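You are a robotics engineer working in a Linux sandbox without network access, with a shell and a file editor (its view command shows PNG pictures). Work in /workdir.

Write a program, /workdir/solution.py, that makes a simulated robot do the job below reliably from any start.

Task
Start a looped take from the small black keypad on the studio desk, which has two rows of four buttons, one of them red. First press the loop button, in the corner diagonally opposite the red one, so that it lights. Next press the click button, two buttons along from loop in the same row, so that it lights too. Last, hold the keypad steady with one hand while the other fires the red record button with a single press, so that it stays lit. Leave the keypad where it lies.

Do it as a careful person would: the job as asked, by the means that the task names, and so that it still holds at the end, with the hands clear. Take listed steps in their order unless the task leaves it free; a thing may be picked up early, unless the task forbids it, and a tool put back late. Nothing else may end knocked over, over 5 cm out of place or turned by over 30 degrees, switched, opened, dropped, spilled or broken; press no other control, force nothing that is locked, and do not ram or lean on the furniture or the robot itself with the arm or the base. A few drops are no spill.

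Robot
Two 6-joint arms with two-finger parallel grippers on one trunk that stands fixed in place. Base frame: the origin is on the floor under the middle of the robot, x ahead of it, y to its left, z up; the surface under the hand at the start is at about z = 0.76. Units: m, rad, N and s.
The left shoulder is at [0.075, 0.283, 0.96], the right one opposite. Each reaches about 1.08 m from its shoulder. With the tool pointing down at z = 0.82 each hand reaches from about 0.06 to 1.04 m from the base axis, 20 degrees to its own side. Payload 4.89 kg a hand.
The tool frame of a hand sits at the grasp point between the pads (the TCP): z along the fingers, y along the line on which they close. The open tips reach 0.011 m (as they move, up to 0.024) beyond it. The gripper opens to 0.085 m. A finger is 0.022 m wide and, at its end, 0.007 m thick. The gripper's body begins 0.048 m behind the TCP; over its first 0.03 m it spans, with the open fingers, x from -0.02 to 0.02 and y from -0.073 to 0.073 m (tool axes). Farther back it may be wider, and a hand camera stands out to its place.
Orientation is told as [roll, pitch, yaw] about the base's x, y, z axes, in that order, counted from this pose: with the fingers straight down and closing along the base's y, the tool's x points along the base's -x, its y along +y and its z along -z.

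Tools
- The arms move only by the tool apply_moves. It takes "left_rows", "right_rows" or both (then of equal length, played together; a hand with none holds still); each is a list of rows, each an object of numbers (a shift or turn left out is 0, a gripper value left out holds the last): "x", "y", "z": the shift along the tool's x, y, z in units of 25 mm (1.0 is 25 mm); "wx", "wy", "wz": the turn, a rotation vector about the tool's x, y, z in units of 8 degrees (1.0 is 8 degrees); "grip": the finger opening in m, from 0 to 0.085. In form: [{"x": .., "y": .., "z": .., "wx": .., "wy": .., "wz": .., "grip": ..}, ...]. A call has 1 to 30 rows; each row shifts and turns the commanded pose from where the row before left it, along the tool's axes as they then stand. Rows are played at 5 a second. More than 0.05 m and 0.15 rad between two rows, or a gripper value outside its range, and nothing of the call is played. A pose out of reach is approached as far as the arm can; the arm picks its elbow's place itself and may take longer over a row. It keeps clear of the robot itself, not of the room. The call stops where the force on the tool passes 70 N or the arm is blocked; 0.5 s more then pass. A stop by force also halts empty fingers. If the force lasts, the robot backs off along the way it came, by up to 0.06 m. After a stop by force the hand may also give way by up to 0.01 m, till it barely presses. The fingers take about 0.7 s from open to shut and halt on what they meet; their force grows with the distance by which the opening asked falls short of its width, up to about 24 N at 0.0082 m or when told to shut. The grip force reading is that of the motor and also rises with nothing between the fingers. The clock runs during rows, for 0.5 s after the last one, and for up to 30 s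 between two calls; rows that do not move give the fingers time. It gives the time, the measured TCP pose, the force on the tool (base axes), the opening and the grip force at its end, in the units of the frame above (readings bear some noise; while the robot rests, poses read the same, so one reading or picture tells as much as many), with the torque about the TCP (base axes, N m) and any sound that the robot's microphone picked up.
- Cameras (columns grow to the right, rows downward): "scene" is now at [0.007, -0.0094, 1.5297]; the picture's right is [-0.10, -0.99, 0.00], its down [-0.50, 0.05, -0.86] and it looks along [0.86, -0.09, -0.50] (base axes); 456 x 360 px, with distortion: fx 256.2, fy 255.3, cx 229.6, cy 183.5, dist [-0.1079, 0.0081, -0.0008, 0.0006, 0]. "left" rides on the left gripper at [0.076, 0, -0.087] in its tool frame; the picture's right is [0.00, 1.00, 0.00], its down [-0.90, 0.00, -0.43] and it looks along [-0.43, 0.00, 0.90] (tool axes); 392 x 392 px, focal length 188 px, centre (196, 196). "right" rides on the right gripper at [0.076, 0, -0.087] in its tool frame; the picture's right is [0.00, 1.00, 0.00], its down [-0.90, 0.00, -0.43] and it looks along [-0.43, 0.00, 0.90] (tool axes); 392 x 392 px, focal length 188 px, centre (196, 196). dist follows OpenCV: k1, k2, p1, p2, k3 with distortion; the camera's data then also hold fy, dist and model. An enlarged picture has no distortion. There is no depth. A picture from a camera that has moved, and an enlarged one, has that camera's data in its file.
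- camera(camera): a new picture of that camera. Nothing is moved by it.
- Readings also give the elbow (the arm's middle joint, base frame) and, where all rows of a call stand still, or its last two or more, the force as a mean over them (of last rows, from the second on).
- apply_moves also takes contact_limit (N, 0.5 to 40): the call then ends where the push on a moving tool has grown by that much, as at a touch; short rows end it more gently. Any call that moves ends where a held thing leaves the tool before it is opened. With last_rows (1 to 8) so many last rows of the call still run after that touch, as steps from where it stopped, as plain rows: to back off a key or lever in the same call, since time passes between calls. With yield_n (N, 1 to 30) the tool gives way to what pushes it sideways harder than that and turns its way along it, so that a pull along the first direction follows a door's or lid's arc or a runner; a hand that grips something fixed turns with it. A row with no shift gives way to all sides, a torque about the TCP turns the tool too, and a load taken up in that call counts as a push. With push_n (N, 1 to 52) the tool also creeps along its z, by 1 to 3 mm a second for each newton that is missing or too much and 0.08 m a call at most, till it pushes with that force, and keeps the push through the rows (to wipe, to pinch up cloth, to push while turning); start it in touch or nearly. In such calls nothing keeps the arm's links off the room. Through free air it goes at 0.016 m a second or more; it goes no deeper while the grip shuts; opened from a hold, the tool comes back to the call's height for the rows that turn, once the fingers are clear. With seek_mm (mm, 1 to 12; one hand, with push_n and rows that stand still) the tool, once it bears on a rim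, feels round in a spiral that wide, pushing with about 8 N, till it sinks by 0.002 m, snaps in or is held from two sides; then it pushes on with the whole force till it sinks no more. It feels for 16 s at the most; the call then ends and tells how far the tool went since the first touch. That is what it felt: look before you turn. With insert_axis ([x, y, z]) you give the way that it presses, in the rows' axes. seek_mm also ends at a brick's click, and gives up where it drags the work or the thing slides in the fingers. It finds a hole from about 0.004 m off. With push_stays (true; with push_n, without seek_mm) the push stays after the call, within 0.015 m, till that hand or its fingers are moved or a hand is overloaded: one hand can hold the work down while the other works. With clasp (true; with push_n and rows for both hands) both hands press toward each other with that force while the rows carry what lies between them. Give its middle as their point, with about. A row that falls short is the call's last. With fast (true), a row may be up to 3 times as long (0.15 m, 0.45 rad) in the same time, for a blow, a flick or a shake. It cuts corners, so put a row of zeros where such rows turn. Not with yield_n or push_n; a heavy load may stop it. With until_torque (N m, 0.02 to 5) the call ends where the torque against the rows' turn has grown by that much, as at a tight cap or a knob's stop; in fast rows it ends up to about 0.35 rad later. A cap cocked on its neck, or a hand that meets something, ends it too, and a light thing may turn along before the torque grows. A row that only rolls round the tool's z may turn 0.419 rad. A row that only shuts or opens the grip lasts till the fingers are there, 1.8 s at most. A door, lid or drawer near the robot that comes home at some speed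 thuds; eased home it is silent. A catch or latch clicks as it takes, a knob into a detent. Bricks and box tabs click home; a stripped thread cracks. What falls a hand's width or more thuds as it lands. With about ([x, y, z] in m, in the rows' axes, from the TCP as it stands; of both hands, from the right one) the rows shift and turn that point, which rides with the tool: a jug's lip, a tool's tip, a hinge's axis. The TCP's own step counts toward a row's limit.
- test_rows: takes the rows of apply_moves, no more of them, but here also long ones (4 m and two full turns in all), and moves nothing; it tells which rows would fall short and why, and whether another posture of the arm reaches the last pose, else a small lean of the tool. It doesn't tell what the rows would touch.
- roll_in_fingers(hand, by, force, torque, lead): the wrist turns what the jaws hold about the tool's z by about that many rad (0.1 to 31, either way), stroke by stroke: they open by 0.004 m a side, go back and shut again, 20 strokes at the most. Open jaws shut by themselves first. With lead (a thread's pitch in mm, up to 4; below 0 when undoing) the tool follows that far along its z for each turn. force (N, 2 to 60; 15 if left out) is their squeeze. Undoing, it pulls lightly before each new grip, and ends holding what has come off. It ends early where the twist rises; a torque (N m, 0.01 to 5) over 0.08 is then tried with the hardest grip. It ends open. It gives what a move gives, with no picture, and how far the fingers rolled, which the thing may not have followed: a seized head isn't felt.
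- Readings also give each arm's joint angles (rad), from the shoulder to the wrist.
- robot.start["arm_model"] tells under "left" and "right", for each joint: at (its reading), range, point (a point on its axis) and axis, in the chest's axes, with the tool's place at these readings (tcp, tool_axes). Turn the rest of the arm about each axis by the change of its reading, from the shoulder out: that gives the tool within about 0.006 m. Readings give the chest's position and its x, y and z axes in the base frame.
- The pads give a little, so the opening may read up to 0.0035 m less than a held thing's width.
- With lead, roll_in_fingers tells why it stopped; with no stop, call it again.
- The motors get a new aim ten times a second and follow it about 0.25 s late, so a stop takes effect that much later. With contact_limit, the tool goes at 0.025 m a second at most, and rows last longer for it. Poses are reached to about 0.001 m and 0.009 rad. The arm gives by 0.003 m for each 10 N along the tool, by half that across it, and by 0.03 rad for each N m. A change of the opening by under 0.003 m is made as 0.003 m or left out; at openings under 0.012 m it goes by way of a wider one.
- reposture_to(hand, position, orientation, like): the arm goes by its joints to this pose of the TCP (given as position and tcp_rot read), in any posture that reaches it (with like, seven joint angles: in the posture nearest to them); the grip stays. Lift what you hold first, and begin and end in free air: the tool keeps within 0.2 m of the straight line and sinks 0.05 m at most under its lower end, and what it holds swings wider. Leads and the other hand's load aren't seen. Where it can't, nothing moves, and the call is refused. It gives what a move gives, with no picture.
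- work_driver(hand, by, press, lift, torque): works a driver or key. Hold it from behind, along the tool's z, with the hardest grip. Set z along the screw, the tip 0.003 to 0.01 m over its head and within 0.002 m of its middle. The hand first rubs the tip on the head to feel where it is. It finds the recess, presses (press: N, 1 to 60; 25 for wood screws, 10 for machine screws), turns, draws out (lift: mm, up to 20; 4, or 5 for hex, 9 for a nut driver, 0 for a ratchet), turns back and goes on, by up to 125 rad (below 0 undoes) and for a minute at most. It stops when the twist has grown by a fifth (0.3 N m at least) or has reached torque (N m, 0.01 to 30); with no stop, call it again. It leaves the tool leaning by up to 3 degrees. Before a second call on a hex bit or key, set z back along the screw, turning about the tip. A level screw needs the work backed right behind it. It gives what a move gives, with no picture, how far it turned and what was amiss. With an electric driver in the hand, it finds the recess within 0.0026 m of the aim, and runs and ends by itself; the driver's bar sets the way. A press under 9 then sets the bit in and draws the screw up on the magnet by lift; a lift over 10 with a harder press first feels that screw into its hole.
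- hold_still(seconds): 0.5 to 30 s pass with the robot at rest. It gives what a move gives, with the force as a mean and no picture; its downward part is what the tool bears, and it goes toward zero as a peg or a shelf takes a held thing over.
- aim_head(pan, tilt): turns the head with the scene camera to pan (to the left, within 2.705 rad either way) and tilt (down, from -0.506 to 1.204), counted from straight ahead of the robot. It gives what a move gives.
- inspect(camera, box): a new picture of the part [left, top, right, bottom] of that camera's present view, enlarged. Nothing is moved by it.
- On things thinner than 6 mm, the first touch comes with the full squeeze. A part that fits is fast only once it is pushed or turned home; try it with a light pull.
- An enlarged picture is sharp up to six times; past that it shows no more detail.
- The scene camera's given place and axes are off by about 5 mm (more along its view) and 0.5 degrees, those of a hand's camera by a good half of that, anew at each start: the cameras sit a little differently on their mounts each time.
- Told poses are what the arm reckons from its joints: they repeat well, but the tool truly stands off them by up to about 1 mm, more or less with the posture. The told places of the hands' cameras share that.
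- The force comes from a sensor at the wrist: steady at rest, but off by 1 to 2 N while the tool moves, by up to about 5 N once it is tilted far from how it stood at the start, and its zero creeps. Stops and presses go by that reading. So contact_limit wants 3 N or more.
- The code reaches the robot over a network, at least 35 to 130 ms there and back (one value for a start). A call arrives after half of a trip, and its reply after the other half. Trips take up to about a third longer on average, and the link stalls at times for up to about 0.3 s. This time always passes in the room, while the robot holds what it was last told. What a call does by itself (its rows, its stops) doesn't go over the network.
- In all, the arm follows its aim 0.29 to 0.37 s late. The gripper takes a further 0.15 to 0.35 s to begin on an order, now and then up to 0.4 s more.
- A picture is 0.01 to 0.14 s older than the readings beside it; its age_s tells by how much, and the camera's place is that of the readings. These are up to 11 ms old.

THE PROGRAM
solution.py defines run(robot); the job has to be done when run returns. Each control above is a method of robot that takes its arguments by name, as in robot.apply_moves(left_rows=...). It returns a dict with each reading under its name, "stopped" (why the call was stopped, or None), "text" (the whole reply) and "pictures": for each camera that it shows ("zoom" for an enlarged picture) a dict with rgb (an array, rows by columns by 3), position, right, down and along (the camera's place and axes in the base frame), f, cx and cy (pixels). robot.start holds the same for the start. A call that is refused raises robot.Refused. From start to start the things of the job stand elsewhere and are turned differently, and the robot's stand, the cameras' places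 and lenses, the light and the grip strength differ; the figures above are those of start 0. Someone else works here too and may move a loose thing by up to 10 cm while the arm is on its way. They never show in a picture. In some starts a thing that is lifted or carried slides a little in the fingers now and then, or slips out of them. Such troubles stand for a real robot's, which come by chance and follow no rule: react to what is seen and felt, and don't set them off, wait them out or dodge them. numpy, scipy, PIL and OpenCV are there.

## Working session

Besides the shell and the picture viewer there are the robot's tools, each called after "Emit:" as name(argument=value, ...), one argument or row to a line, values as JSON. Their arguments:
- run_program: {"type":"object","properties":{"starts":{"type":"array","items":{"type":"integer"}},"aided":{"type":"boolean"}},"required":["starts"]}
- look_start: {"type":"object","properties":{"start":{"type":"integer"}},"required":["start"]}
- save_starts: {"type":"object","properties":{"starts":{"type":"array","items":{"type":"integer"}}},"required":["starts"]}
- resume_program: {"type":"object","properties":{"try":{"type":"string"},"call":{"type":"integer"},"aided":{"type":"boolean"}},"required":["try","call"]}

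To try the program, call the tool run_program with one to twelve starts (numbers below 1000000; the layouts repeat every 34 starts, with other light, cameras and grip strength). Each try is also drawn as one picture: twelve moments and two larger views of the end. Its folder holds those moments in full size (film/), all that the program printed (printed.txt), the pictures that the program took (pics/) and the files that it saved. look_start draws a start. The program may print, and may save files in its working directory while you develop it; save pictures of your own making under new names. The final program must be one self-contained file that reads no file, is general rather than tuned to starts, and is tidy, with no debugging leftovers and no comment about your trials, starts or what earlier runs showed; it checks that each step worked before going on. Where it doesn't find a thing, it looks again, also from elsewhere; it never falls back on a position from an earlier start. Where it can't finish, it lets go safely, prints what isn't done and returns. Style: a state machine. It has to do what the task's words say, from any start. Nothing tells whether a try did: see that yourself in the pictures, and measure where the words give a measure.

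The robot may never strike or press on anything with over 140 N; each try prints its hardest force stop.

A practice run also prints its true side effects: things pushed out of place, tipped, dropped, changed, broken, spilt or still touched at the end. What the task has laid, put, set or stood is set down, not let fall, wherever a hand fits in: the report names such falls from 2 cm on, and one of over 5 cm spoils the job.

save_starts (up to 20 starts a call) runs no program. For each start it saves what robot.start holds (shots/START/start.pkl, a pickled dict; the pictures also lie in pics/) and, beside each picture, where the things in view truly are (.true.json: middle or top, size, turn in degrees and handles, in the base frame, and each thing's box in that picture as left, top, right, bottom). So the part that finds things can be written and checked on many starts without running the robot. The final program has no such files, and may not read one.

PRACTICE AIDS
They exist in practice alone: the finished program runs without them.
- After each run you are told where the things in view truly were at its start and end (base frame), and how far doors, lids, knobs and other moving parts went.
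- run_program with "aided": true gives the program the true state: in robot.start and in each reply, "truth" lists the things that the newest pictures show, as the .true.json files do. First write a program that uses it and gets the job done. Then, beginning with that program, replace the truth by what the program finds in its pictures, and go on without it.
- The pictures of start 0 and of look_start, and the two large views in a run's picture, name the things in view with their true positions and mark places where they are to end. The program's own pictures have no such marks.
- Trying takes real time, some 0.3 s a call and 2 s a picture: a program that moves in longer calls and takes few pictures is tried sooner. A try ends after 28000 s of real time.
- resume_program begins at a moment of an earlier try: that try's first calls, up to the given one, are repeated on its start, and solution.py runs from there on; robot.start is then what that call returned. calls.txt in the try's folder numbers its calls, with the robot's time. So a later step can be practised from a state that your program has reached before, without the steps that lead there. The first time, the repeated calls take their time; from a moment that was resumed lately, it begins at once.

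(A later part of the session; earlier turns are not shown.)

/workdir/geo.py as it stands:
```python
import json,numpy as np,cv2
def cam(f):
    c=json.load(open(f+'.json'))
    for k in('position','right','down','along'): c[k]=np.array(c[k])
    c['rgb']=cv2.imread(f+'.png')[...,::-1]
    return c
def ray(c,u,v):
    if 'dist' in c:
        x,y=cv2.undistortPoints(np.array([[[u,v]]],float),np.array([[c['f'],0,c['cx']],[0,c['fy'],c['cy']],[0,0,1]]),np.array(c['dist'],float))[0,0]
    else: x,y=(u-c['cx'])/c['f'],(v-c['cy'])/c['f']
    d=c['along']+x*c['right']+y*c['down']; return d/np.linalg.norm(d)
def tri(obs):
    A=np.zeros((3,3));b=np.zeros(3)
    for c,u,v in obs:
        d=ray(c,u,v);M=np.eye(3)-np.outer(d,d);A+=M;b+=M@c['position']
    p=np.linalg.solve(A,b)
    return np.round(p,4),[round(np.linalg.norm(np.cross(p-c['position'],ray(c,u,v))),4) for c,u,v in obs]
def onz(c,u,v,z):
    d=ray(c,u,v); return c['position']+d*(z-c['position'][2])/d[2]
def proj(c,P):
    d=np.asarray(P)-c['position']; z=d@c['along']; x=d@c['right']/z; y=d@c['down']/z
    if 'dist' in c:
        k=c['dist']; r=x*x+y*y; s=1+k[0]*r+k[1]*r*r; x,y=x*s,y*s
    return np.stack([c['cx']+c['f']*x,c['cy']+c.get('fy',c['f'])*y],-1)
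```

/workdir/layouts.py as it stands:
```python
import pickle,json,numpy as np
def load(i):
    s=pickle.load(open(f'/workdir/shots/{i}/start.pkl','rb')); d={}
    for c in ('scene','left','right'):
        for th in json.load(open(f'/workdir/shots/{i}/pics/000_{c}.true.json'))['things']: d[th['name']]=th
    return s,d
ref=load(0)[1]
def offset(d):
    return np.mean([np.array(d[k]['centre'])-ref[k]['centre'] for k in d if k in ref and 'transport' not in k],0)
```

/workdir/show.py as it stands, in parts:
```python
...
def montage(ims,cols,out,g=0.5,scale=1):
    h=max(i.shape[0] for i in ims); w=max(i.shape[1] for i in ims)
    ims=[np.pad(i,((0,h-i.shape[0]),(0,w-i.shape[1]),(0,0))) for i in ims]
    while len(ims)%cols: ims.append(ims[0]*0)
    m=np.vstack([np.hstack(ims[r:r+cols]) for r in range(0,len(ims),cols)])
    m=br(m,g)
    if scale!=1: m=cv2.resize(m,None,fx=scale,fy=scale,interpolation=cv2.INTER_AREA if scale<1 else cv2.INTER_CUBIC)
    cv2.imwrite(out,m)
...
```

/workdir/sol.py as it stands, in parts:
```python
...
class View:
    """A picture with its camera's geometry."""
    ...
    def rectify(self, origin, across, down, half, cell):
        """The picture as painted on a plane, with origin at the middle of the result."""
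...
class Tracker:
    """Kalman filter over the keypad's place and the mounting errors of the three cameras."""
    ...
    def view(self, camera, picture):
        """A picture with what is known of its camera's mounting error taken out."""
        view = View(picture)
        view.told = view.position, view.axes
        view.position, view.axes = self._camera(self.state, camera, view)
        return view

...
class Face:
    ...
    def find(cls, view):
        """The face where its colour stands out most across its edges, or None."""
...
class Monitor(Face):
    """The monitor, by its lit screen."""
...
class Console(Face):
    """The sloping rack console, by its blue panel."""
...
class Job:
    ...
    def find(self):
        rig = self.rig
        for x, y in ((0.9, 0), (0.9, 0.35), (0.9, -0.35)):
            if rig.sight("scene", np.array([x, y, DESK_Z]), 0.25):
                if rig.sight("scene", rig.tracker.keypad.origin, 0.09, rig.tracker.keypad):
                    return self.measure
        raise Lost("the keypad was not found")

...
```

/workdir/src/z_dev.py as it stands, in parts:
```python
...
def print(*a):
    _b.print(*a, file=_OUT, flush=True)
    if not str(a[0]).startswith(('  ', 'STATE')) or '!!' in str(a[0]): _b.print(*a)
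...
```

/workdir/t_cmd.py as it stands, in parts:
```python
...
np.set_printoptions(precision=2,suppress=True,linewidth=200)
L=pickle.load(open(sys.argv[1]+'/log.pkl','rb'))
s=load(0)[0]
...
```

Emit:
run_program(
  starts=[2,13,16,25,30,7],
  aided=true,
)

```text
start 2: the program ran to its end; ended at 103 s after 55 calls; force stops 0; side effects: none; picture: runs/010_start2/film.png
truly, at the start (base frame, m): transport keypad middle [0.966, -0.018, 0.774], turned -100.0 degrees; transport record button middle [0.977, -0.06, 0.787], slid to -0.0 (shut 0.0, open 0.003); keyboard arrow right key middle [0.763, 0.315, 0.77], slid to -0.0 (shut 0.0, open 0.002); keyboard arrow down key middle [0.763, 0.339, 0.77], slid to -0.0 (shut 0.0, open 0.002); keyboard arrow left key middle [0.764, 0.363, 0.77], slid to -0.0 (shut 0.0, open 0.002); keyboard number pad 0 key middle [0.786, 0.29, 0.77], slid to -0.0 (shut 0.0, open 0.002); keyboard number pad point key middle [0.785, 0.266, 0.77], slid to -0.0 (shut 0.0, open 0.002); keyboard arrow up key middle [0.787, 0.338, 0.77], slid to -0.0 (shut 0.0, open 0.002); keyboard number pad plus key middle [0.785, 0.242, 0.77], slid to -0.0 (shut 0.0, open 0.002); undo key middle [0.764, 0.411, 0.77], slid to -0.0 (shut 0.0, open 0.002); keyboard number pad 1 key middle [0.809, 0.29, 0.77], slid to -0.0 (shut 0.0, open 0.002); keyboard number pad 2 key middle [0.808, 0.266, 0.77], slid to -0.0 (shut 0.0, open 0.002); keyboard number pad 3 key middle [0.808, 0.242, 0.77], slid to -0.0 (shut 0.0, open 0.002); keyboard star key middle [0.788, 0.41, 0.77], slid to -0.0 (shut 0.0, open 0.002); save key middle [0.811, 0.362, 0.77], slid to -0.0 (shut 0.0, open 0.002); keyboard number pad 4 key middle [0.832, 0.29,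 0.77], slid to -0.0 (shut 0.0, open 0.002)
truly, at the end (base frame, m): transport loop button middle [0.957, 0.023, 0.781], slid to -0.0 (shut 0.0, open 0.003); transport click button middle [0.947, -0.028, 0.781], slid to -0.0 (shut 0.0, open 0.003); transport keypad middle [0.966, -0.018, 0.774], turned -100.0 degrees; transport record button middle [0.977, -0.06, 0.787], slid to -0.0 (shut 0.0, open 0.003); undo key middle [0.764, 0.411, 0.77], slid to -0.0 (shut 0.0, open 0.002); save key middle [0.811, 0.362, 0.77], slid to -0.0 (shut 0.0, open 0.002); computer keyboard middle [0.812, 0.445, 0.764], turned -91.0 degrees; computer mouse middle [0.755, 0.105, 0.773], turned -125.0 degrees; equaliser bite knob middle [0.931, -0.332, 0.821], turned to 135.0 degrees (shut 0.0, open 270.0); equaliser body knob middle [0.948, -0.276, 0.821], turned to 135.0 degrees (shut 0.0, open 270.0); compressor makeup knob middle [0.981, -0.435, 0.866], turned to 0.0 degrees (shut 0.0, open 270.0); equaliser bass knob middle [0.965, -0.221, 0.821], turned to 135.0 degrees (shut 0.0, open 270.0)
truly, parts that move: transport record button slides from 0 (shut) to 3 (open) mm: -0 at the start, -0 to -0 on the way, -0 at the end; keyboard arrow right key slides from 0 (shut) to 2 (open) mm: -0 at the start, -0 to -0 on the way, -0 at the end; keyboard arrow down key slides from 0 (shut) to 2 (open) mm: -0 at the start, -0 to -0 on the way, -0 at the end; keyboard arrow left key slides from 0 (shut) to 2 (open) mm: -0 at the start, -0 to -0 on the way, -0 at the end; keyboard number pad 0 key slides from 0 (shut) to 2 (open) mm: -0 at the start, -0 to -0 on the way, -0 at the end; keyboard number pad point key slides from 0 (shut) to 2 (open) mm: -0 at the start, -0 to -0 on the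 way, -0 at the end; keyboard arrow up key slides from 0 (shut) to 2 (open) mm: -0 at the start, -0 to -0 on the way, -0 at the end; keyboard number pad plus key slides from 0 (shut) to 2 (open) mm: -0 at the start, -0 to -0 on the way, -0 at the end
Done

start 13: the program ran to its end; ended at 106 s after 55 calls; force stops 0; side effects: none; picture: runs/010_start13/film.png
truly, at the start (base frame, m): transport keypad middle [0.94, 0.201, 0.774], turned -94.0 degrees; keyboard arrow down key middle [0.813, 0.439, 0.77], slid to -0.0 (shut 0.0, open 0.002); keyboard arrow left key middle [0.814, 0.463, 0.77], slid to -0.0 (shut 0.0, open 0.002); keyboard arrow right key middle [0.813, 0.415, 0.77], slid to -0.0 (shut 0.0, open 0.002); undo key middle [0.814, 0.511, 0.77], slid to -0.0 (shut 0.0, open 0.002); keyboard arrow up key middle [0.837, 0.438, 0.77], slid to -0.0 (shut 0.0, open 0.002); keyboard number pad 0 key middle [0.836, 0.39, 0.77], slid to -0.0 (shut 0.0, open 0.002); keyboard star key middle [0.838, 0.51, 0.77], slid to -0.0 (shut 0.0, open 0.002); keyboard number pad point key middle [0.835, 0.366, 0.77], slid to -0.0 (shut 0.0, open 0.002); keyboard question mark key middle [0.838, 0.534, 0.77], slid to -0.0 (shut 0.0, open 0.002); keyboard number pad plus key middle [0.835, 0.342, 0.77], slid to -0.0 (shut 0.0, open 0.002); keyboard point key middle [0.839, 0.558, 0.77], slid to -0.0 (shut 0.0, open 0.002); save key middle [0.861, 0.462, 0.77], slid to -0.0 (shut 0.0, open 0.002); space bar middle [0.816, 0.608, 0.77], slid to -0.0 (shut 0.0, open 0.002); keyboard number pad 1 key middle [0.859, 0.39, 0.77], slid to -0.0 (shut 0.0, open 0.002); keyboard hash key middle [0.861, 0.51, 0.77], slid to -0.0 (shut 0.0, open 0.002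)
truly, at the end (base frame, m): transport loop button middle [0.926, 0.241, 0.781], slid to -0.0 (shut 0.0, open 0.003); transport click button middle [0.923, 0.189, 0.781], slid to -0.0 (shut 0.0, open 0.003); transport keypad middle [0.941, 0.201, 0.774], turned -94.0 degrees; transport record button middle [0.956, 0.161, 0.787], slid to -0.0 (shut 0.0, open 0.003); keyboard number pad point key middle [0.835, 0.366, 0.77], slid to -0.0 (shut 0.0, open 0.002); computer mouse middle [0.805, 0.205, 0.773], turned -125.0 degrees; keyboard number pad 9 key middle [0.905, 0.341, 0.77], slid to -0.0 (shut 0.0, open 0.002); computer keyboard middle [0.862, 0.545, 0.764], turned -91.0 degrees; transport mark button middle [0.924, 0.215, 0.781], slid to -0.0 (shut 0.0, open 0.003); transport bounce button middle [0.921, 0.163, 0.781], slid to -0.0 (shut 0.0, open 0.003); transport rewind button middle [0.961, 0.238, 0.787], slid to -0.0 (shut 0.0, open 0.003); transport stop button middle [0.96, 0.213, 0.787], slid to -0.0 (shut 0.0, open 0.003)
truly, parts that move: keyboard arrow down key slides from 0 (shut) to 2 (open) mm: -0 at the start, -0 to -0 on the way, -0 at the end; keyboard arrow left key slides from 0 (shut) to 2 (open) mm: -0 at the start, -0 to -0 on the way, -0 at the end; keyboard arrow right key slides from 0 (shut) to 2 (open) mm: -0 at the start, -0 to -0 on the way, -0 at the end; undo key slides from 0 (shut) to 2 (open) mm: -0 at the start, -0 to -0 on the way, -0 at the end; keyboard arrow up key slides from 0 (shut) to 2 (open) mm: -0 at the start, -0 to -0 on the way, -0 at the end; keyboard number pad 0 key slides from 0 (shut) to 2 (open) mm: -0 at the start, -0 to -0 on the way, -0 at the end; keyboard star key slides from 0 (shut) to 2 (open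) mm: -0 at the start, -0 to -0 on the way, -0 at the end; keyboard number pad point key slides from 0 (shut) to 2 (open) mm: -0 at the start, -0 to -0 on the way, -0 at the end
Done

start 16: the program ran to its end; ended at 103 s after 56 calls; force stops 0; side effects: none; picture: runs/010_start16/film.png
truly, at the start (base frame, m): transport loop button middle [0.944, 0.089, 0.781], slid to -0.0 (shut 0.0, open 0.003); transport click button middle [0.913, 0.047, 0.781], slid to -0.0 (shut 0.0, open 0.003); transport keypad middle [0.935, 0.048, 0.774], turned -126.0 degrees; transport record button middle [0.927, 0.006, 0.787], slid to -0.0 (shut 0.0, open 0.003); computer mouse middle [0.755, 0.155, 0.773], turned -125.0 degrees; keyboard number pad plus key middle [0.785, 0.292, 0.77], slid to -0.0 (shut 0.0, open 0.002); keyboard arrow right key middle [0.763, 0.365, 0.77], slid to -0.0 (shut 0.0, open 0.002); keyboard number pad point key middle [0.785, 0.316, 0.77], slid to -0.0 (shut 0.0, open 0.002); keyboard number pad 0 key middle [0.786, 0.34, 0.77], slid to -0.0 (shut 0.0, open 0.002); keyboard arrow down key middle [0.763, 0.389, 0.77], slid to -0.0 (shut 0.0, open 0.002); keyboard number pad 3 key middle [0.808, 0.292, 0.77], slid to -0.0 (shut 0.0, open 0.002); keyboard number pad 2 key middle [0.809, 0.316, 0.77], slid to -0.0 (shut 0.0, open 0.002); keyboard number pad 1 key middle [0.809, 0.34, 0.77], slid to -0.0 (shut 0.0, open 0.002); keyboard arrow up key middle [0.787, 0.388, 0.77], slid to -0.0 (shut 0.0, open 0.002); keyboard number pad 6 key middle [0.831, 0.291, 0.77], slid to -0.0 (shut 0.0, open 0.002); keyboard number pad 5 key middle [0.832, 0.315, 0.77], slid to -0.0 (shut 0.0, open 0.002)
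truly, at the end (base frame, m): transport loop button middle [0.945, 0.089, 0.781], slid to -0.0 (shut 0.0, open 0.003); transport click button middle [0.914, 0.047, 0.781], slid to -0.0 (shut 0.0, open 0.003); transport keypad middle [0.935, 0.048, 0.774], turned -126.0 degrees; transport record button middle [0.927, 0.005, 0.787], slid to -0.0 (shut 0.0, open 0.003); save key middle [0.811, 0.412, 0.77], slid to -0.0 (shut 0.0, open 0.002); computer keyboard middle [0.812, 0.495, 0.764], turned -91.0 degrees; computer mouse middle [0.755, 0.155, 0.773], turned -125.0 degrees; equaliser air knob middle [0.914, -0.338, 0.821], turned to 135.0 degrees (shut 0.0, open 270.0); equaliser bite knob middle [0.931, -0.282, 0.821], turned to 135.0 degrees (shut 0.0, open 270.0); compressor makeup knob middle [0.981, -0.385, 0.866], turned to 0.0 degrees (shut 0.0, open 270.0); equaliser body knob middle [0.948, -0.227, 0.821], turned to 135.0 degrees (shut 0.0, open 270.0); compressor attack dial middle [0.999, -0.328, 0.866], turned to 0.0 degrees (shut 0.0, open 180.0)
truly, parts that move: transport loop button slides from 0 (shut) to 3 (open) mm: -0 at the start, -0 to -0 on the way, -0 at the end; transport click button slides from 0 (shut) to 3 (open) mm: -0 at the start, -0 to -0 on the way, -0 at the end; transport record button slides from 0 (shut) to 3 (open) mm: -0 at the start, -0 to -0 on the way, -0 at the end; keyboard number pad plus key slides from 0 (shut) to 2 (open) mm: -0 at the start, -0 to -0 on the way, -0 at the end; keyboard arrow right key slides from 0 (shut) to 2 (open) mm: -0 at the start, -0 to -0 on the way, -0 at the end; keyboard number pad point key slides from 0 (shut) to 2 (open) mm: -0 at the start, -0 to -0 on the way, -0 at the end; keyboard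 number pad 0 key slides from 0 (shut) to 2 (open) mm: -0 at the start, -0 to -0 on the way, -0 at the end; keyboard arrow down key slides from 0 (shut) to 2 (open) mm: -0 at the start, -0 to -0 on the way, -0 at the end
Done

start 25: the program ran to its end; ended at 97 s after 51 calls; force stops 0; side effects: remote is still touched; picture: runs/010_start25/film.png
truly, at the start (base frame, m): transport keypad middle [0.986, 0.027, 0.774], turned -99.0 degrees; keyboard arrow right key middle [0.763, 0.365, 0.77], slid to -0.0 (shut 0.0, open 0.002); keyboard arrow down key middle [0.763, 0.389, 0.77], slid to -0.0 (shut 0.0, open 0.002); keyboard arrow left key middle [0.764, 0.413, 0.77], slid to -0.0 (shut 0.0, open 0.002); keyboard number pad 0 key middle [0.786, 0.34, 0.77], slid to -0.0 (shut 0.0, open 0.002); keyboard number pad point key middle [0.785, 0.316, 0.77], slid to -0.0 (shut 0.0, open 0.002); keyboard number pad plus key middle [0.785, 0.292, 0.77], slid to -0.0 (shut 0.0, open 0.002); keyboard arrow up key middle [0.787, 0.388, 0.77], slid to -0.0 (shut 0.0, open 0.002); keyboard number pad 1 key middle [0.809, 0.34, 0.77], slid to -0.0 (shut 0.0, open 0.002); keyboard number pad 2 key middle [0.809, 0.316, 0.77], slid to -0.0 (shut 0.0, open 0.002); keyboard number pad 3 key middle [0.808, 0.292, 0.77], slid to -0.0 (shut 0.0, open 0.002); undo key middle [0.764, 0.461, 0.77], slid to -0.0 (shut 0.0, open 0.002); save key middle [0.811, 0.412, 0.77], slid to -0.0 (shut 0.0, open 0.002); keyboard number pad 4 key middle [0.832, 0.339, 0.77], slid to -0.0 (shut 0.0, open 0.002); keyboard star key middle [0.788, 0.46, 0.77], slid to -0.0 (shut 0.0, open 0.002); keyboard number pad 5 key middle [0.832, 0.315, 0.77], slid to -0.0 (shut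 0.0, open 0.002)
truly, at the end (base frame, m): transport loop button middle [0.975, 0.068, 0.781], slid to -0.0 (shut 0.0, open 0.003); transport click button middle [0.968, 0.016, 0.781], slid to -0.0 (shut 0.0, open 0.003); transport keypad middle [0.986, 0.027, 0.774], turned -98.0 degrees; transport record button middle [0.999, -0.014, 0.787], slid to -0.0 (shut 0.0, open 0.003); transport bounce button middle [0.964, -0.009, 0.781], slid to -0.0 (shut 0.0, open 0.003); transport mark button middle [0.971, 0.042, 0.781], slid to -0.0 (shut 0.0, open 0.003); transport play button middle [1.003, 0.011, 0.787], slid to -0.0 (shut 0.0, open 0.003); transport stop button middle [1.006, 0.037, 0.787], slid to -0.0 (shut 0.0, open 0.003); transport rewind button middle [1.01, 0.063, 0.787], slid to -0.0 (shut 0.0, open 0.003); equaliser bypass switch middle [0.976, -0.112, 0.82], turned to -0.0 degrees (shut 0.0, open 50.0); pocket drive middle [1.12, 0.0, 0.766], turned -105.0 degrees; equaliser bass knob middle [0.965, -0.171, 0.821], turned to 135.0 degrees (shut 0.0, open 270.0); equaliser body knob middle [0.948, -0.227, 0.821], turned to 135.0 degrees (shut 0.0, open 270.0); computer mouse middle [0.755, 0.155, 0.773], turned -125.0 degrees; equaliser bite knob middle [0.931, -0.282, 0.821], turned to 135.0 degrees (shut 0.0, open 270.0); laptop middle [1.163, -0.415, 0.89], turned -107.0 degrees
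truly, parts that move: keyboard arrow right key slides from 0 (shut) to 2 (open) mm: -0 at the start, -0 to -0 on the way, -0 at the end; keyboard arrow down key slides from 0 (shut) to 2 (open) mm: -0 at the start, -0 to -0 on the way, -0 at the end; keyboard arrow left key slides from 0 (shut) to 2 (open) mm: -0 at the start, -0 to -0 on the way, -0 at the end; keyboard number pad 0 key slides from 0 (shut) to 2 (open) mm: -0 at the start, -0 to -0 on the way, -0 at the end; keyboard number pad point key slides from 0 (shut) to 2 (open) mm: -0 at the start, -0 to -0 on the way, -0 at the end; keyboard number pad plus key slides from 0 (shut) to 2 (open) mm: -0 at the start, -0 to -0 on the way, -0 at the end; keyboard arrow up key slides from 0 (shut) to 2 (open) mm: -0 at the start, -0 to -0 on the way, -0 at the end; keyboard number pad 1 key slides from 0 (shut) to 2 (open) mm: -0 at the start, -0 to -0 on the way, -0 at the end
  !! clear_view Stuck no clear way for the right hand
  !! clear_view Stuck no clear way for the right hand
  !! clear_view Stuck no clear way for the right hand
  !! clear_view Stuck no clear way for the right hand
  !! clear_view Stuck no clear way for the right hand
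  !! clear_view Stuck no clear way for the right hand
  !! clear_view Stuck no clear way for the right hand
  !! clear_view Stuck no clear way for the right hand
The hands could not be parked: no clear way for the right hand
Not done: the last check (no clear way for the right hand)

start 30: the program ran to its end; ended at 109 s after 55 calls; force stops 0; side effects: none; picture: runs/010_start30/film.png
truly, at the start (base frame, m): transport loop button middle [0.982, 0.115, 0.781], slid to -0.0 (shut 0.0, open 0.003); transport click button middle [0.979, 0.063, 0.781], slid to -0.0 (shut 0.0, open 0.003); transport keypad middle [0.997, 0.075, 0.774], turned -93.0 degrees; keyboard arrow right key middle [0.763, 0.365, 0.77], slid to -0.0 (shut 0.0, open 0.002); keyboard arrow down key middle [0.763, 0.389, 0.77], slid to -0.0 (shut 0.0, open 0.002); keyboard number pad plus key middle [0.785, 0.292, 0.77], slid to -0.0 (shut 0.0, open 0.002); keyboard number pad point key middle [0.785, 0.316, 0.77], slid to -0.0 (shut 0.0, open 0.002); keyboard number pad 0 key middle [0.786, 0.34, 0.77], slid to -0.0 (shut 0.0, open 0.002); keyboard arrow left key middle [0.764, 0.413, 0.77], slid to -0.0 (shut 0.0, open 0.002); computer mouse middle [0.755, 0.155, 0.773], turned -125.0 degrees; keyboard arrow up key middle [0.787, 0.388, 0.77], slid to -0.0 (shut 0.0, open 0.002); keyboard number pad 3 key middle [0.808, 0.292, 0.77], slid to -0.0 (shut 0.0, open 0.002); keyboard number pad 2 key middle [0.809, 0.316, 0.77], slid to -0.0 (shut 0.0, open 0.002); keyboard number pad 1 key middle [0.809, 0.34, 0.77], slid to -0.0 (shut 0.0, open 0.002); undo key middle [0.764, 0.461, 0.77], slid to -0.0 (shut 0.0, open 0.002); keyboard number pad 6 key middle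 [0.831, 0.291, 0.77], slid to -0.0 (shut 0.0, open 0.002)
truly, at the end (base frame, m): transport loop button middle [0.982, 0.114, 0.781], slid to -0.0 (shut 0.0, open 0.003); transport click button middle [0.98, 0.063, 0.781], slid to -0.0 (shut 0.0, open 0.003); transport keypad middle [0.998, 0.075, 0.774], turned -93.0 degrees; transport record button middle [1.014, 0.035, 0.787], slid to -0.0 (shut 0.0, open 0.003); save key middle [0.811, 0.412, 0.77], slid to -0.0 (shut 0.0, open 0.002); computer keyboard middle [0.812, 0.495, 0.764], turned -91.0 degrees; computer mouse middle [0.755, 0.155, 0.773], turned -125.0 degrees; equaliser bite knob middle [0.931, -0.282, 0.821], turned to 135.0 degrees (shut 0.0, open 270.0); equaliser body knob middle [0.948, -0.227, 0.821], turned to 135.0 degrees (shut 0.0, open 270.0)
truly, parts that move: transport loop button slides from 0 (shut) to 3 (open) mm: -0 at the start, -0 to -0 on the way, -0 at the end; transport click button slides from 0 (shut) to 3 (open) mm: -0 at the start, -0 to -0 on the way, -0 at the end; keyboard arrow right key slides from 0 (shut) to 2 (open) mm: -0 at the start, -0 to -0 on the way, -0 at the end; keyboard arrow down key slides from 0 (shut) to 2 (open) mm: -0 at the start, -0 to -0 on the way, -0 at the end; keyboard number pad plus key slides from 0 (shut) to 2 (open) mm: -0 at the start, -0 to -0 on the way, -0 at the end; keyboard number pad point key slides from 0 (shut) to 2 (open) mm: -0 at the start, -0 to -0 on the way, -0 at the end; keyboard number pad 0 key slides from 0 (shut) to 2 (open) mm: -0 at the start, -0 to -0 on the way, -0 at the end; keyboard arrow left key slides from 0 (shut) to 2 (open) mm: -0 at the start, -0 to -0 on the way, -0 at the end
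Done

start 7: the program ran to its end; ended at 110 s after 58 calls; force stops 0; side effects: none; picture: runs/010_start7/film.png
truly, at the start (base frame, m): transport loop button middle [0.955, -0.041, 0.781], slid to -0.0 (shut 0.0, open 0.003); transport keypad middle [0.977, -0.004, 0.774], turned 36.0 degrees; keyboard arrow right key middle [0.813, 0.315, 0.77], slid to -0.0 (shut 0.0, open 0.002); keyboard arrow down key middle [0.813, 0.339, 0.77], slid to -0.0 (shut 0.0, open 0.002); keyboard arrow left key middle [0.814, 0.363, 0.77], slid to -0.0 (shut 0.0, open 0.002); keyboard number pad 0 key middle [0.836, 0.29, 0.77], slid to -0.0 (shut 0.0, open 0.002); keyboard number pad point key middle [0.835, 0.266, 0.77], slid to -0.0 (shut 0.0, open 0.002); keyboard number pad plus key middle [0.835, 0.242, 0.77], slid to -0.0 (shut 0.0, open 0.002); keyboard arrow up key middle [0.837, 0.338, 0.77], slid to -0.0 (shut 0.0, open 0.002); keyboard number pad 1 key middle [0.859, 0.29, 0.77], slid to -0.0 (shut 0.0, open 0.002); keyboard number pad 2 key middle [0.859, 0.266, 0.77], slid to -0.0 (shut 0.0, open 0.002); undo key middle [0.814, 0.411, 0.77], slid to -0.0 (shut 0.0, open 0.002); keyboard number pad 3 key middle [0.858, 0.242, 0.77], slid to -0.0 (shut 0.0, open 0.002); save key middle [0.861, 0.362, 0.77], slid to -0.0 (shut 0.0, open 0.002); keyboard star key middle [0.838, 0.41, 0.77], slid to -0.0 (shut 0.0, open 0.002); keyboard number pad 4 key middle [0.882, 0.289, 0.77], slid to -0.0 (shut 0.0, open 0.002)
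truly, at the end (base frame, m): transport loop button middle [0.955, -0.041, 0.781], slid to -0.0 (shut 0.0, open 0.003); transport click button middle [0.997, -0.011, 0.781], slid to -0.0 (shut 0.0, open 0.003); transport keypad middle [0.977, -0.004, 0.774], turned 36.0 degrees; transport record button middle [0.998, 0.033, 0.787], slid to -0.0 (shut 0.0, open 0.003); undo key middle [0.814, 0.411, 0.77], slid to -0.0 (shut 0.0, open 0.002); save key middle [0.861, 0.362, 0.77], slid to -0.0 (shut 0.0, open 0.002); computer keyboard middle [0.862, 0.445, 0.764], turned -91.0 degrees; computer mouse middle [0.805, 0.105, 0.773], turned -125.0 degrees; equaliser air knob middle [0.964, -0.388, 0.821], turned to 135.0 degrees (shut 0.0, open 270.0); equaliser bite knob middle [0.981, -0.332, 0.821], turned to 135.0 degrees (shut 0.0, open 270.0); equaliser body knob middle [0.998, -0.277, 0.821], turned to 135.0 degrees (shut 0.0, open 270.0)
truly, parts that move: transport loop button slides from 0 (shut) to 3 (open) mm: -0 at the start, -0 to -0 on the way, -0 at the end; keyboard arrow right key slides from 0 (shut) to 2 (open) mm: -0 at the start, -0 to -0 on the way, -0 at the end; keyboard arrow down key slides from 0 (shut) to 2 (open) mm: -0 at the start, -0 to -0 on the way, -0 at the end; keyboard arrow left key slides from 0 (shut) to 2 (open) mm: -0 at the start, -0 to -0 on the way, -0 at the end; keyboard number pad 0 key slides from 0 (shut) to 2 (open) mm: -0 at the start, -0 to -0 on the way, -0 at the end; keyboard number pad point key slides from 0 (shut) to 2 (open) mm: -0 at the start, -0 to -0 on the way, -0 at the end; keyboard number pad plus key slides from 0 (shut) to 2 (open) mm: -0 at the start, -0 to -0 on the way, -0 at the end; keyboard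 arrow up key slides from 0 (shut) to 2 (open) mm: -0 at the start, -0 to -0 on the way, -0 at the end
Done
```

```bash
cd /workdir; cat > bars.py <<'EOF'
import sys,glob,pickle,json,numpy as np,cv2,show,geo
def bar_files(d):
    out=[]
    for f in sorted(glob.glob(d+'/pics/*_zoom.json')):
        c=json.load(open(f))
        if c['position'][2]>1.4 and c['along'][2]>-0.42 and c['along'][1]>0.1: out.append(f[:-5])
    return out
if __name__=='__main__':
    ims=[]; n=0
    ds=sys.argv[1:]
    fs=[bar_files(d) for d in ds]; n=max(map(len,fs))
    for F in fs:
        for i in range(n):
            ims.append(cv2.imread(F[i]+'.png')[70:190,30:430] if i<len(F) else np.zeros((120,400,3),np.uint8))
    show.montage(ims,n,'/tmp/a.png',1,0.75)
EOF
python3 bars.py runs/008_start0 runs/010_start*; ls runs/010_start25; grep -v "sight" runs/010_start25/dev.txt | cut -c1-170 | tail -32 | head -22; grep -h "ERR" runs/010_start*/dev.txt | awk '{print $3,$4,$(NF-2),$(NF-1),$NF}' | tr '\n' ';' | sed 's/;scene 01234567/\nS/g'
```

```text
calls.txt
dev.txt
film
film.png
log.pkl
pics
printed.txt
solution.py
  31 t48.4 left 1rows [0.961, 0.0189, 0.8428] F [-0.6, 1.5, 0.7] [-1.0, -0.6, 0.0]   
STATE steady t48.4
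  33 t55.1 left 29rows [0.5819, 0.3818, 0.9501] F [-0.5, 1.1, 0.3] [-0.9, -0.4, -0.2]   
  plan_hold left [ 0.0243 -0.0382] [-0.8036  0.9528 -2.9966] [0.3465 0.4868 2.347 ] 9.4s
  34 t71.2 left 30rows [0.8778, 0.0852, 0.8517] F [-1.4, 2.3, 2.3] [-0.8, -0.4, -0.3]   
  35 t72.7 left 4rows [0.918, 0.047, 0.8393] F [-1.2, 1.6, 2.6] [-0.8, -0.2, -0.3]   
  38 t76.3 left 4rows [0.9334, 0.017, 0.8093] F [-1.3, 2.1, 2.6] [-0.7, -0.1, 0.0]   
  41 t79.8 left 16rows [0.9349, 0.0172, 0.7974] F [-1.1, 2.0, 3.4] [-0.6, -0.2, -0.2] stopped in row 11 (left hand): the force on the tool changed by as much as was asked
  42 t81.9 left 7rows [0.935, 0.0172, 0.7972] F [-4.3, 1.8, 7.9] [-0.9, -0.1, -0.2]   
STATE record t81.9
  43 t88.3 right 28rows [0.9799, -0.0444, 0.8413] F [-2.2, 1.6, 8.0] [-0.8, -0.6, -0.2]   
  46 t91.5 right 3rows [0.9904, -0.0117, 0.8247] F [-1.4, 2.2, 8.3] [-1.0, -0.7, 0.3]   
  49 t96.1 right 19rows [0.9892, -0.0109, 0.8268] F [-2.0, 1.8, 8.3] [-0.8, -0.7, -0.9]  click ['a touch in row 12; it went on from row 18']
  50 t97.3 right 1rows [0.9897, -0.0116, 0.8415] F [-1.5, 1.7, 8.2] [-1.1, -0.9, -0.5]   
STATE clear_view t97.3
  !! clear_view Stuck no clear way for the right hand
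STATE clear_view t97.3
  !! clear_view Stuck no clear way for the right hand
STATE clear_view t97.3
  !! clear_view Stuck no clear way for the right hand
STATE clear_view t97.3
  !! clear_view Stuck no clear way for the right hand
scene 01234567 [-8.5 -8.8 0.4]
S [-9.3 -9.3 0.5];left 01234567 [-1.7 -3.8 0.3];left 01234567 [-0.8 0.7 0.3];left 01234567 [-0.7 0.6 0.3];left 123567 [-0.8 0.7 0.4];left 01234567 [-0.7 0.7 0.4];left 01347 [-0.9 0.8 0.3];left 01234567 [-0.8 0.8 0.3];left 01234567 [-0.8 0.8 0.3];right 01234567 [-0.6 0.7 0.3];right 01245 [-0.6 0.7 0.3]
S 3. -9.3 0.4]
S 1.4 -8. 0.3];left 01234567 [-0.7 1.2 0.3];left 01234567 [-1.3 0.7 0.2];left 01234 [-1. 0.5 0.2];left False [-1. 0.5 0.2]
S [-1.1 0.5 0.2];left 0123456 [-0.9 0.3 0.2];left 01456 [-0.8 0.3 0.1];left 01234567 [-0.6 0.3 0.1];left 01234567 [-0.6 0.4 0.1];right 01234567 0.4 0. ];right 012345 [-0.6 0.4 0.1]
S [-0.7 2.2 -0.8]
S [-1.1 1.6 -0.8];left 01234567 0.8 3.2 -0.6];left 01234567 0.3 -0.4 -0.6];left 01234567 0.3 -0.4 -0.6];left 1234567 0.3 -0.4 -0.6];left 01234567 0.3 -0.4 -0.6];left 134567 0.3 -0.4 -0.6];left 01234567 0.2 -0.4 -0.6];left 01234567 0.3 -0.5 -0.6];right 012367 0. -0.4 -0.5];right 23 0. -0.4 -0.5]
S -4. -10.5 0.4]
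S -3.8 -10.5 0.3];left 01234567 [1.1 0.7 0.5];left 01234567 [-0.3 0. 0.4];left 0124567 [-0.2 -0.1 0.4];left 4567 [-0.1 -0.1 0.4];left 01234567 [-0.1 -0. 0.4];left 014567 [-0.1 -0. 0.4];left 01234567 [-0.1 -0.1 0.4];left 1234567 0. -0.1 0.4];right 01234567 0.1 -0.1 -0.6];right 0123456 0.1 -0.1 -0.6]
S [-4.4 9.9 0.8]
S [-6.9 9.5 0.8];left 01234567 [-1.9 2.9 0.5];left 01234567 [-1.2 2.1 0.5];left 014567 [-0.9 1.7 0.4];left 456 [-0.8 1.6 0.4];left 01234567 [-0.5 1.7 0.4];left 0134567 [-0.5 1.7 0.5];left 01234567 [-0.3 1.7 0.5];left 01234567 [-0.2 1.6 0.5];right 01234567 [-0.3 1.7 0.5];right 012456 [-0.3 1.7 0.4]
S [-2. -8.2 -0.2]
S [-0.1 -8.2 -0.3];left 01234567 [2.9 1. 0.1];left 01234567 [-0.7 -0.2 0.1];left 01234567 -0.3 0. ];left 123567 -0.3 0. ];left 2367 -0.3 0. ];left 37 -0.3 -0. ];left 01234567 [-0.9 -0.2 -0.1];left 0123567 [-1.1 -0.2 -0.2];right 237 [-0.9 -0.2 -0.2];right False [-0.9 -0.2 -0.2];scene 015 [-0.9 -0.2 -0.2];Traceback (most recent call last):
  File "/workdir/bars.py", line 15, in <module>
    show.montage(ims,n,'/tmp/a.png',1,0.75)
    ~~~~~~~~~~~~^^^^^^^^^^^^^^^^^^^^^^^^^^^
  File "/workdir/show.py", line 5, in montage
    h=max(i.shape[0] for i in ims); w=max(i.shape[1] for i in ims)
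ValueError: max() iterable argument is empty
```

View /tmp/a.png

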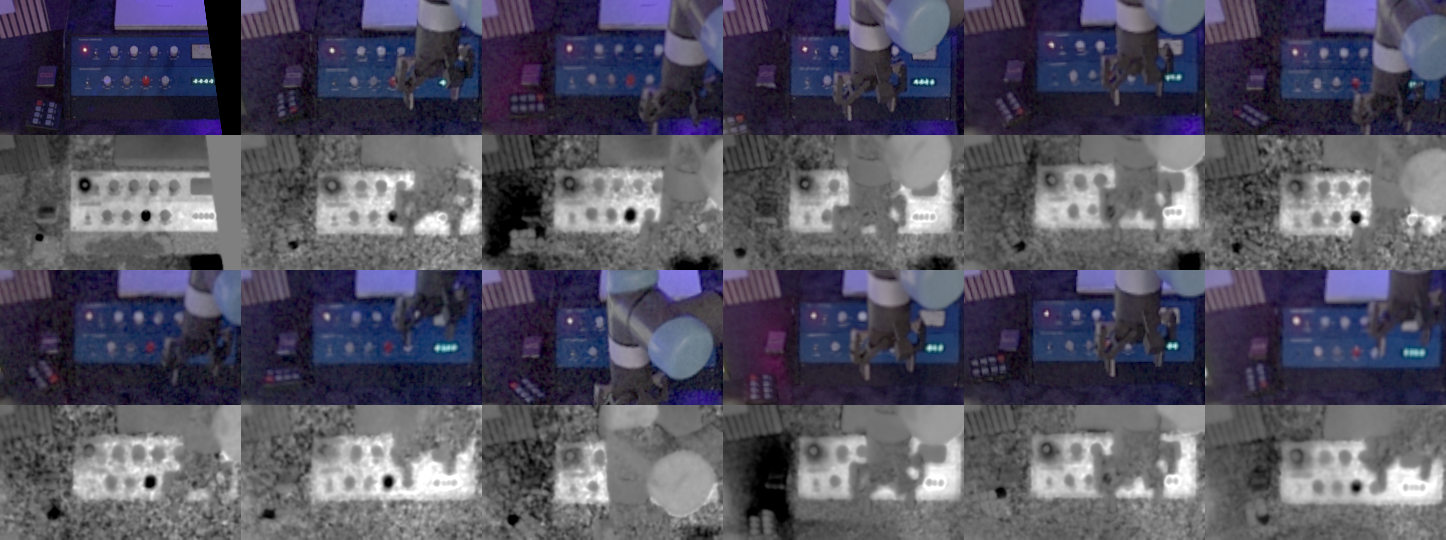

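```bash
cd /workdir; ls runs/010_start25/pics | grep png | tr '\n' ' '; cat runs/010_start25/pics/005_zoom.json; python3 - <<'EOF'
p='/workdir/bars.py'; s=open(p).read()
s=s.replace("        if c['position'][2]>1.4 and c['along'][2]>-0.42 and c['along'][1]>0.1: out.append(f[:-5])","""        if c['position'][2]>1.4:
            c=geo.cam(f[:-5]); d=geo.ray(c,228,180)
            if d[2]>-0.42 and d[1]>0.1: out.append(f[:-5])""")
open(p,'w').write(s)
EOF
python3 bars.py runs/008_start0 runs/010_start*
```

```text
000_left.png 000_right.png 000_scene.png 004_scene.png 005_zoom.png 006_zoom.png 007_zoom.png 010_left.png 011_zoom.png 015_left.png 016_zoom.png 018_left.png 019_zoom.png 022_left.png 023_zoom.png 027_zoom.png 029_left.png 030_zoom.png 033_left.png 034_zoom.png 038_zoom.png 044_left.png 045_zoom.png 048_left.png 049_zoom.png 055_right.png 056_zoom.png 058_right.png 059_zoom.png 063_zoom.png {"position": [0.0043, 0.0136, 1.5227], "right": [0.149, -0.9888, 0.0], "down": [-0.5592, -0.0842, -0.8248], "along": [0.8156, 0.1229, -0.5655], "f": 1372.3, "cx": 557.9, "cy": 572.6, "age_s": 0.023}
```

View /tmp/a.png

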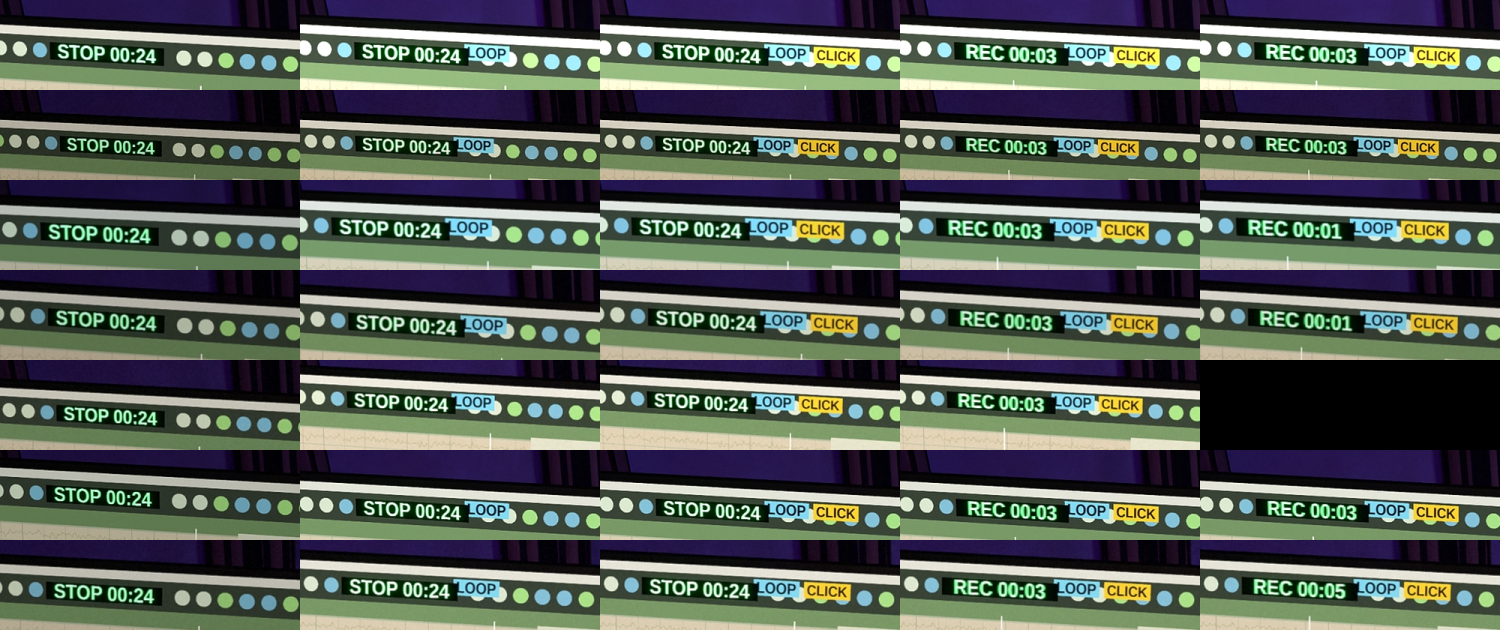

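```bash
cd /workdir; cat > t_bar0.py <<'EOF'
from sol import *
import geo,show,glob,bars
np.set_printoptions(precision=3,suppress=True,linewidth=200)
ims=[]
for d in sorted(glob.glob('runs/010_start*')):
    m=Monitor.find(View(geo.cam(d+'/pics/004_scene'))); c=Console.find(View(geo.cam(d+'/pics/004_scene')))
    print(d,m.corner,m.axes[:,0],c.corner,c.axes[:,0])
    F=bars.bar_files(d)
    for f in (F[0],F[3]):
        v=View(geo.cam(f))
        im=v.rectify(m.corner+m.axes@[0.44,0.385,0],m.axes[:,0],-m.axes[:,1],(0.175,0.035),0.0005).astype(np.uint8)[...,::-1].copy()
        im[:6,::20]=(0,0,255); im[:12,::100]=(0,0,255); im[::20,:6]=(0,0,255)
        ims.append(im)
show.montage(ims,2,'/tmp/a.png',1)
EOF
python3 t_bar0.py
```

```text
Traceback (most recent call last):
  File "/workdir/t_bar0.py", line 6, in <module>
    m=Monitor.find(View(geo.cam(d+'/pics/004_scene'))); c=Console.find(View(geo.cam(d+'/pics/004_scene')))
                        ~~~~~~~^^^^^^^^^^^^^^^^^^^^^
  File "/workdir/geo.py", line 3, in cam
    c=json.load(open(f+'.json'))
                ~~~~^^^^^^^^^^^
FileNotFoundError: [Errno 2] No such file or directory: 'runs/010_start13/pics/004_scene.json'
```

View /tmp/a.png

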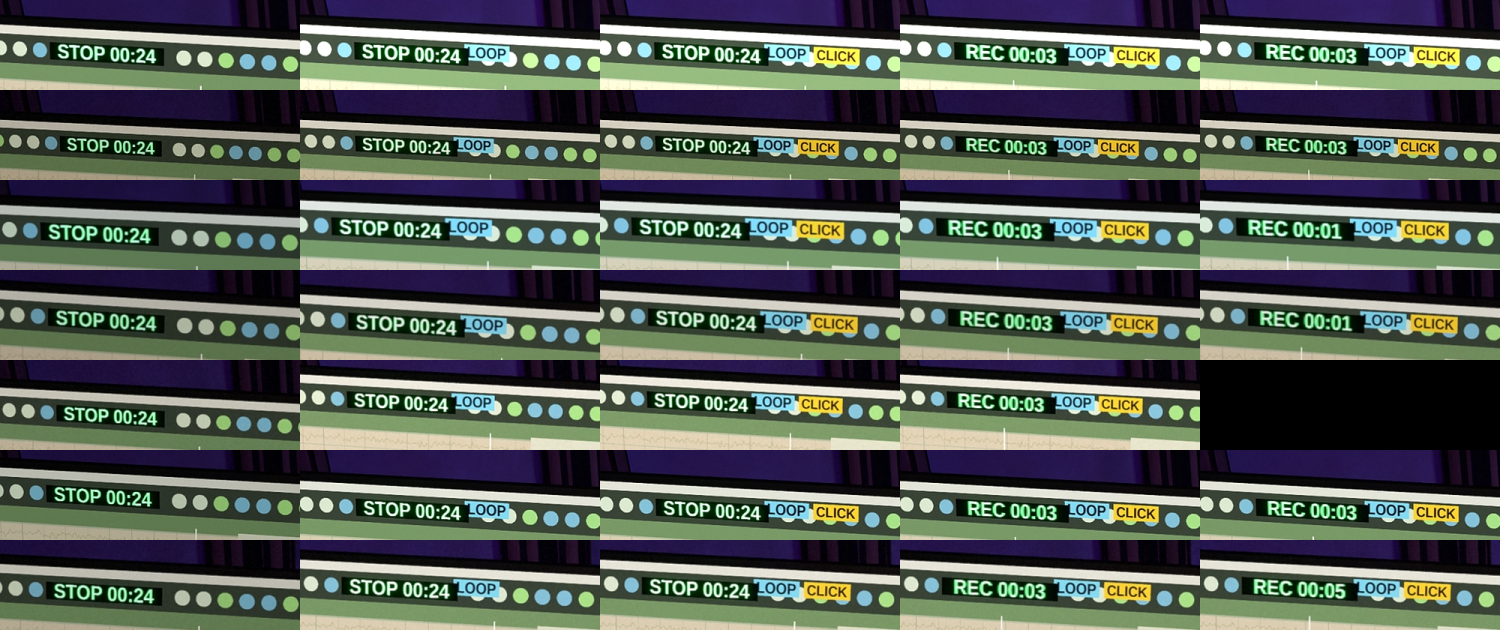

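```bash
cd /workdir; sed -i "s#d+'/pics/004_scene'#sorted(glob.glob(d+'/pics/*_scene.png'))[1][:-4]#g" t_bar0.py; rm /tmp/a.png; python3 t_bar0.py
```

```text
runs/010_start13 [1.037 0.944 0.818] [-0.052 -0.999  0.   ] [ 0.984 -0.012  0.806] [-0.247 -0.969 -0.   ]
runs/010_start16 [0.993 0.89  0.818] [-0.065 -0.998  0.   ] [ 0.949 -0.063  0.806] [-0.271 -0.963  0.   ]
runs/010_start2 [1.    0.854 0.818] [-0.053 -0.999 -0.   ] [ 0.943 -0.096  0.806] [-0.273 -0.962 -0.   ]
runs/010_start25 [0.986 0.886 0.818] [-0.101 -0.995 -0.   ] [ 0.926 -0.057  0.806] [-0.284 -0.959  0.   ]
runs/010_start30 [0.994 0.917 0.818] [ 0.01 -1.    0.  ] [ 0.962 -0.046  0.806] [-0.276 -0.961 -0.   ]
runs/010_start7 [1.042 0.843 0.818] [-0.087 -0.996 -0.   ] [ 0.982 -0.101  0.806] [-0.276 -0.961  0.   ]
```

View /tmp/a.png

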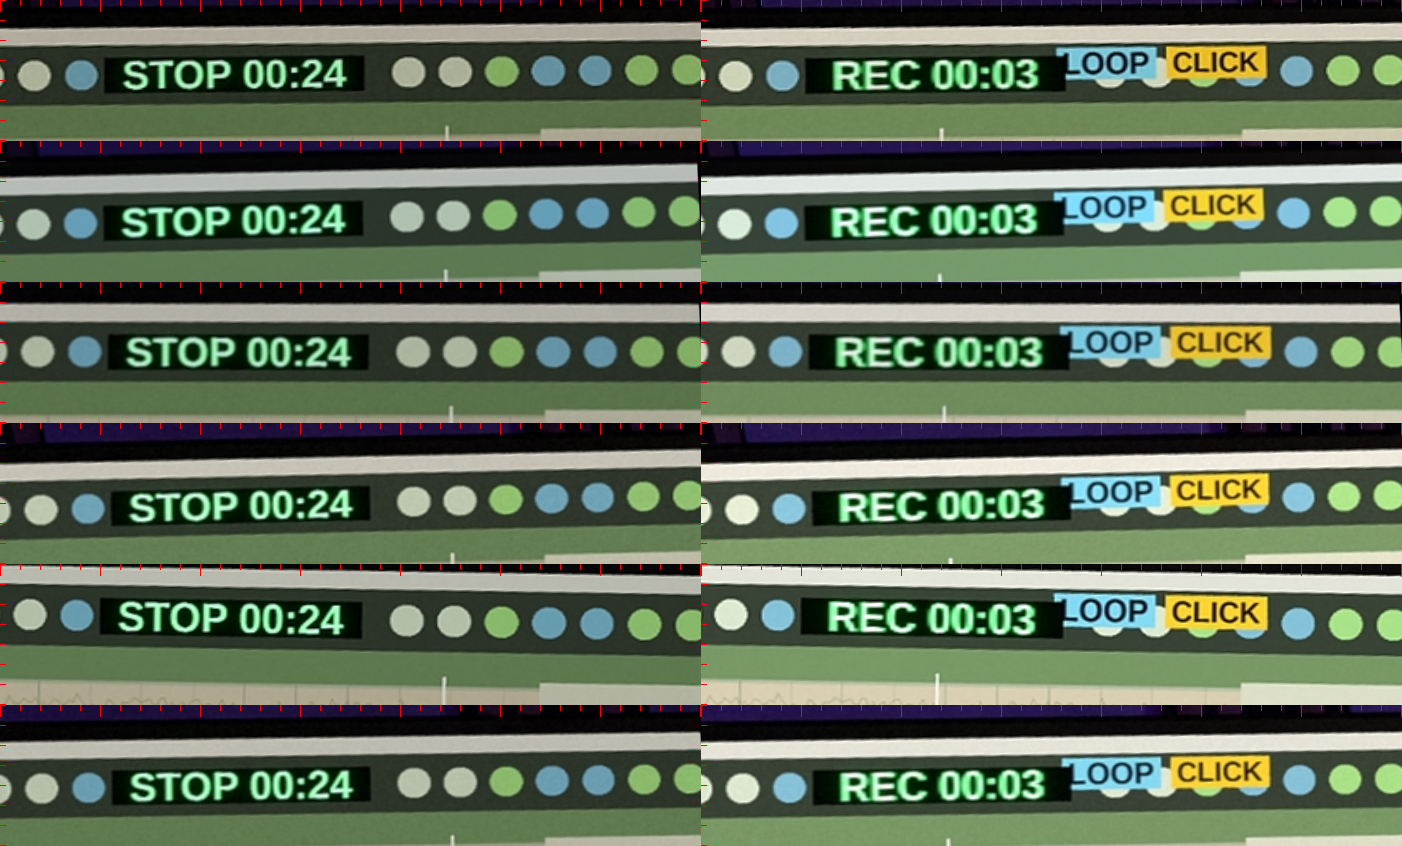

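```bash
cd /workdir; cat > t_face2.py <<'EOF'
from sol import *
import sol,geo,glob,pickle,re,sys
from layouts import *
np.set_printoptions(precision=3,suppress=True,linewidth=200)
for d in sorted(glob.glob('runs/01*_start*')):
    i=int(d.split('start')[1])
    try: L=pickle.load(open(d+'/log.pkl','rb'))
    except Exception: continue
    o=offset(load(i%34)[1]); st=[e for e in L if e[0]=='play'][-1][4]
    T=Tracker(); p=geo.cam(sorted(glob.glob(d+'/pics/*_scene.png'))[1][:-4])
    out=[]
    for state in (T.state,st):
        T.state=state; v=T.view('scene',p); m=Monitor.find(v); c=Console.find(v)
        out+=[np.r_[(m.corner+m.axes[:,0]*m.SIZE[0]-o)[:2],m.axes[0,0]],np.r_[(c.corner-o)[:2],c.axes[0,0]]]
    print(i,'raw',out[0],out[1],'cal',out[2],out[3],st[4:10])
EOF
python3 t_face2.py
```

```text
13 raw [ 0.949  0.16  -0.052] [ 0.934 -0.062 -0.247] cal [ 0.944  0.166 -0.06 ] [ 0.936 -0.052 -0.252] [-0.004  0.     0.007 -0.001  0.003 -0.001]
16 raw [ 0.945  0.157 -0.065] [ 0.949 -0.063 -0.271] cal [ 0.947  0.166 -0.061] [ 0.946 -0.048 -0.286] [-0.004  0.001  0.002 -0.     0.007 -0.008]
2 raw [ 0.961  0.17  -0.053] [ 0.943 -0.046 -0.273] cal [ 0.954  0.167 -0.056] [ 0.941 -0.048 -0.27 ] [ 0.001  0.     0.     0.002 -0.001  0.003]
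25 raw [ 0.912  0.154 -0.101] [ 0.926 -0.057 -0.284] cal [ 0.952  0.166 -0.055] [ 0.949 -0.05  -0.297] [-0.003 -0.004  0.001 -0.008  0.006 -0.   ]
30 raw [1.001 0.182 0.01 ] [ 0.962 -0.046 -0.276] cal [ 0.957  0.17  -0.049] [ 0.944 -0.049 -0.278] [ 0.002  0.002  0.005  0.01  -0.006 -0.001]
7 raw [ 0.929  0.161 -0.087] [ 0.932 -0.051 -0.276] cal [ 0.939  0.167 -0.073] [ 0.94  -0.046 -0.277] [-0.003  0.002  0.001 -0.005  0.002  0.002]
```

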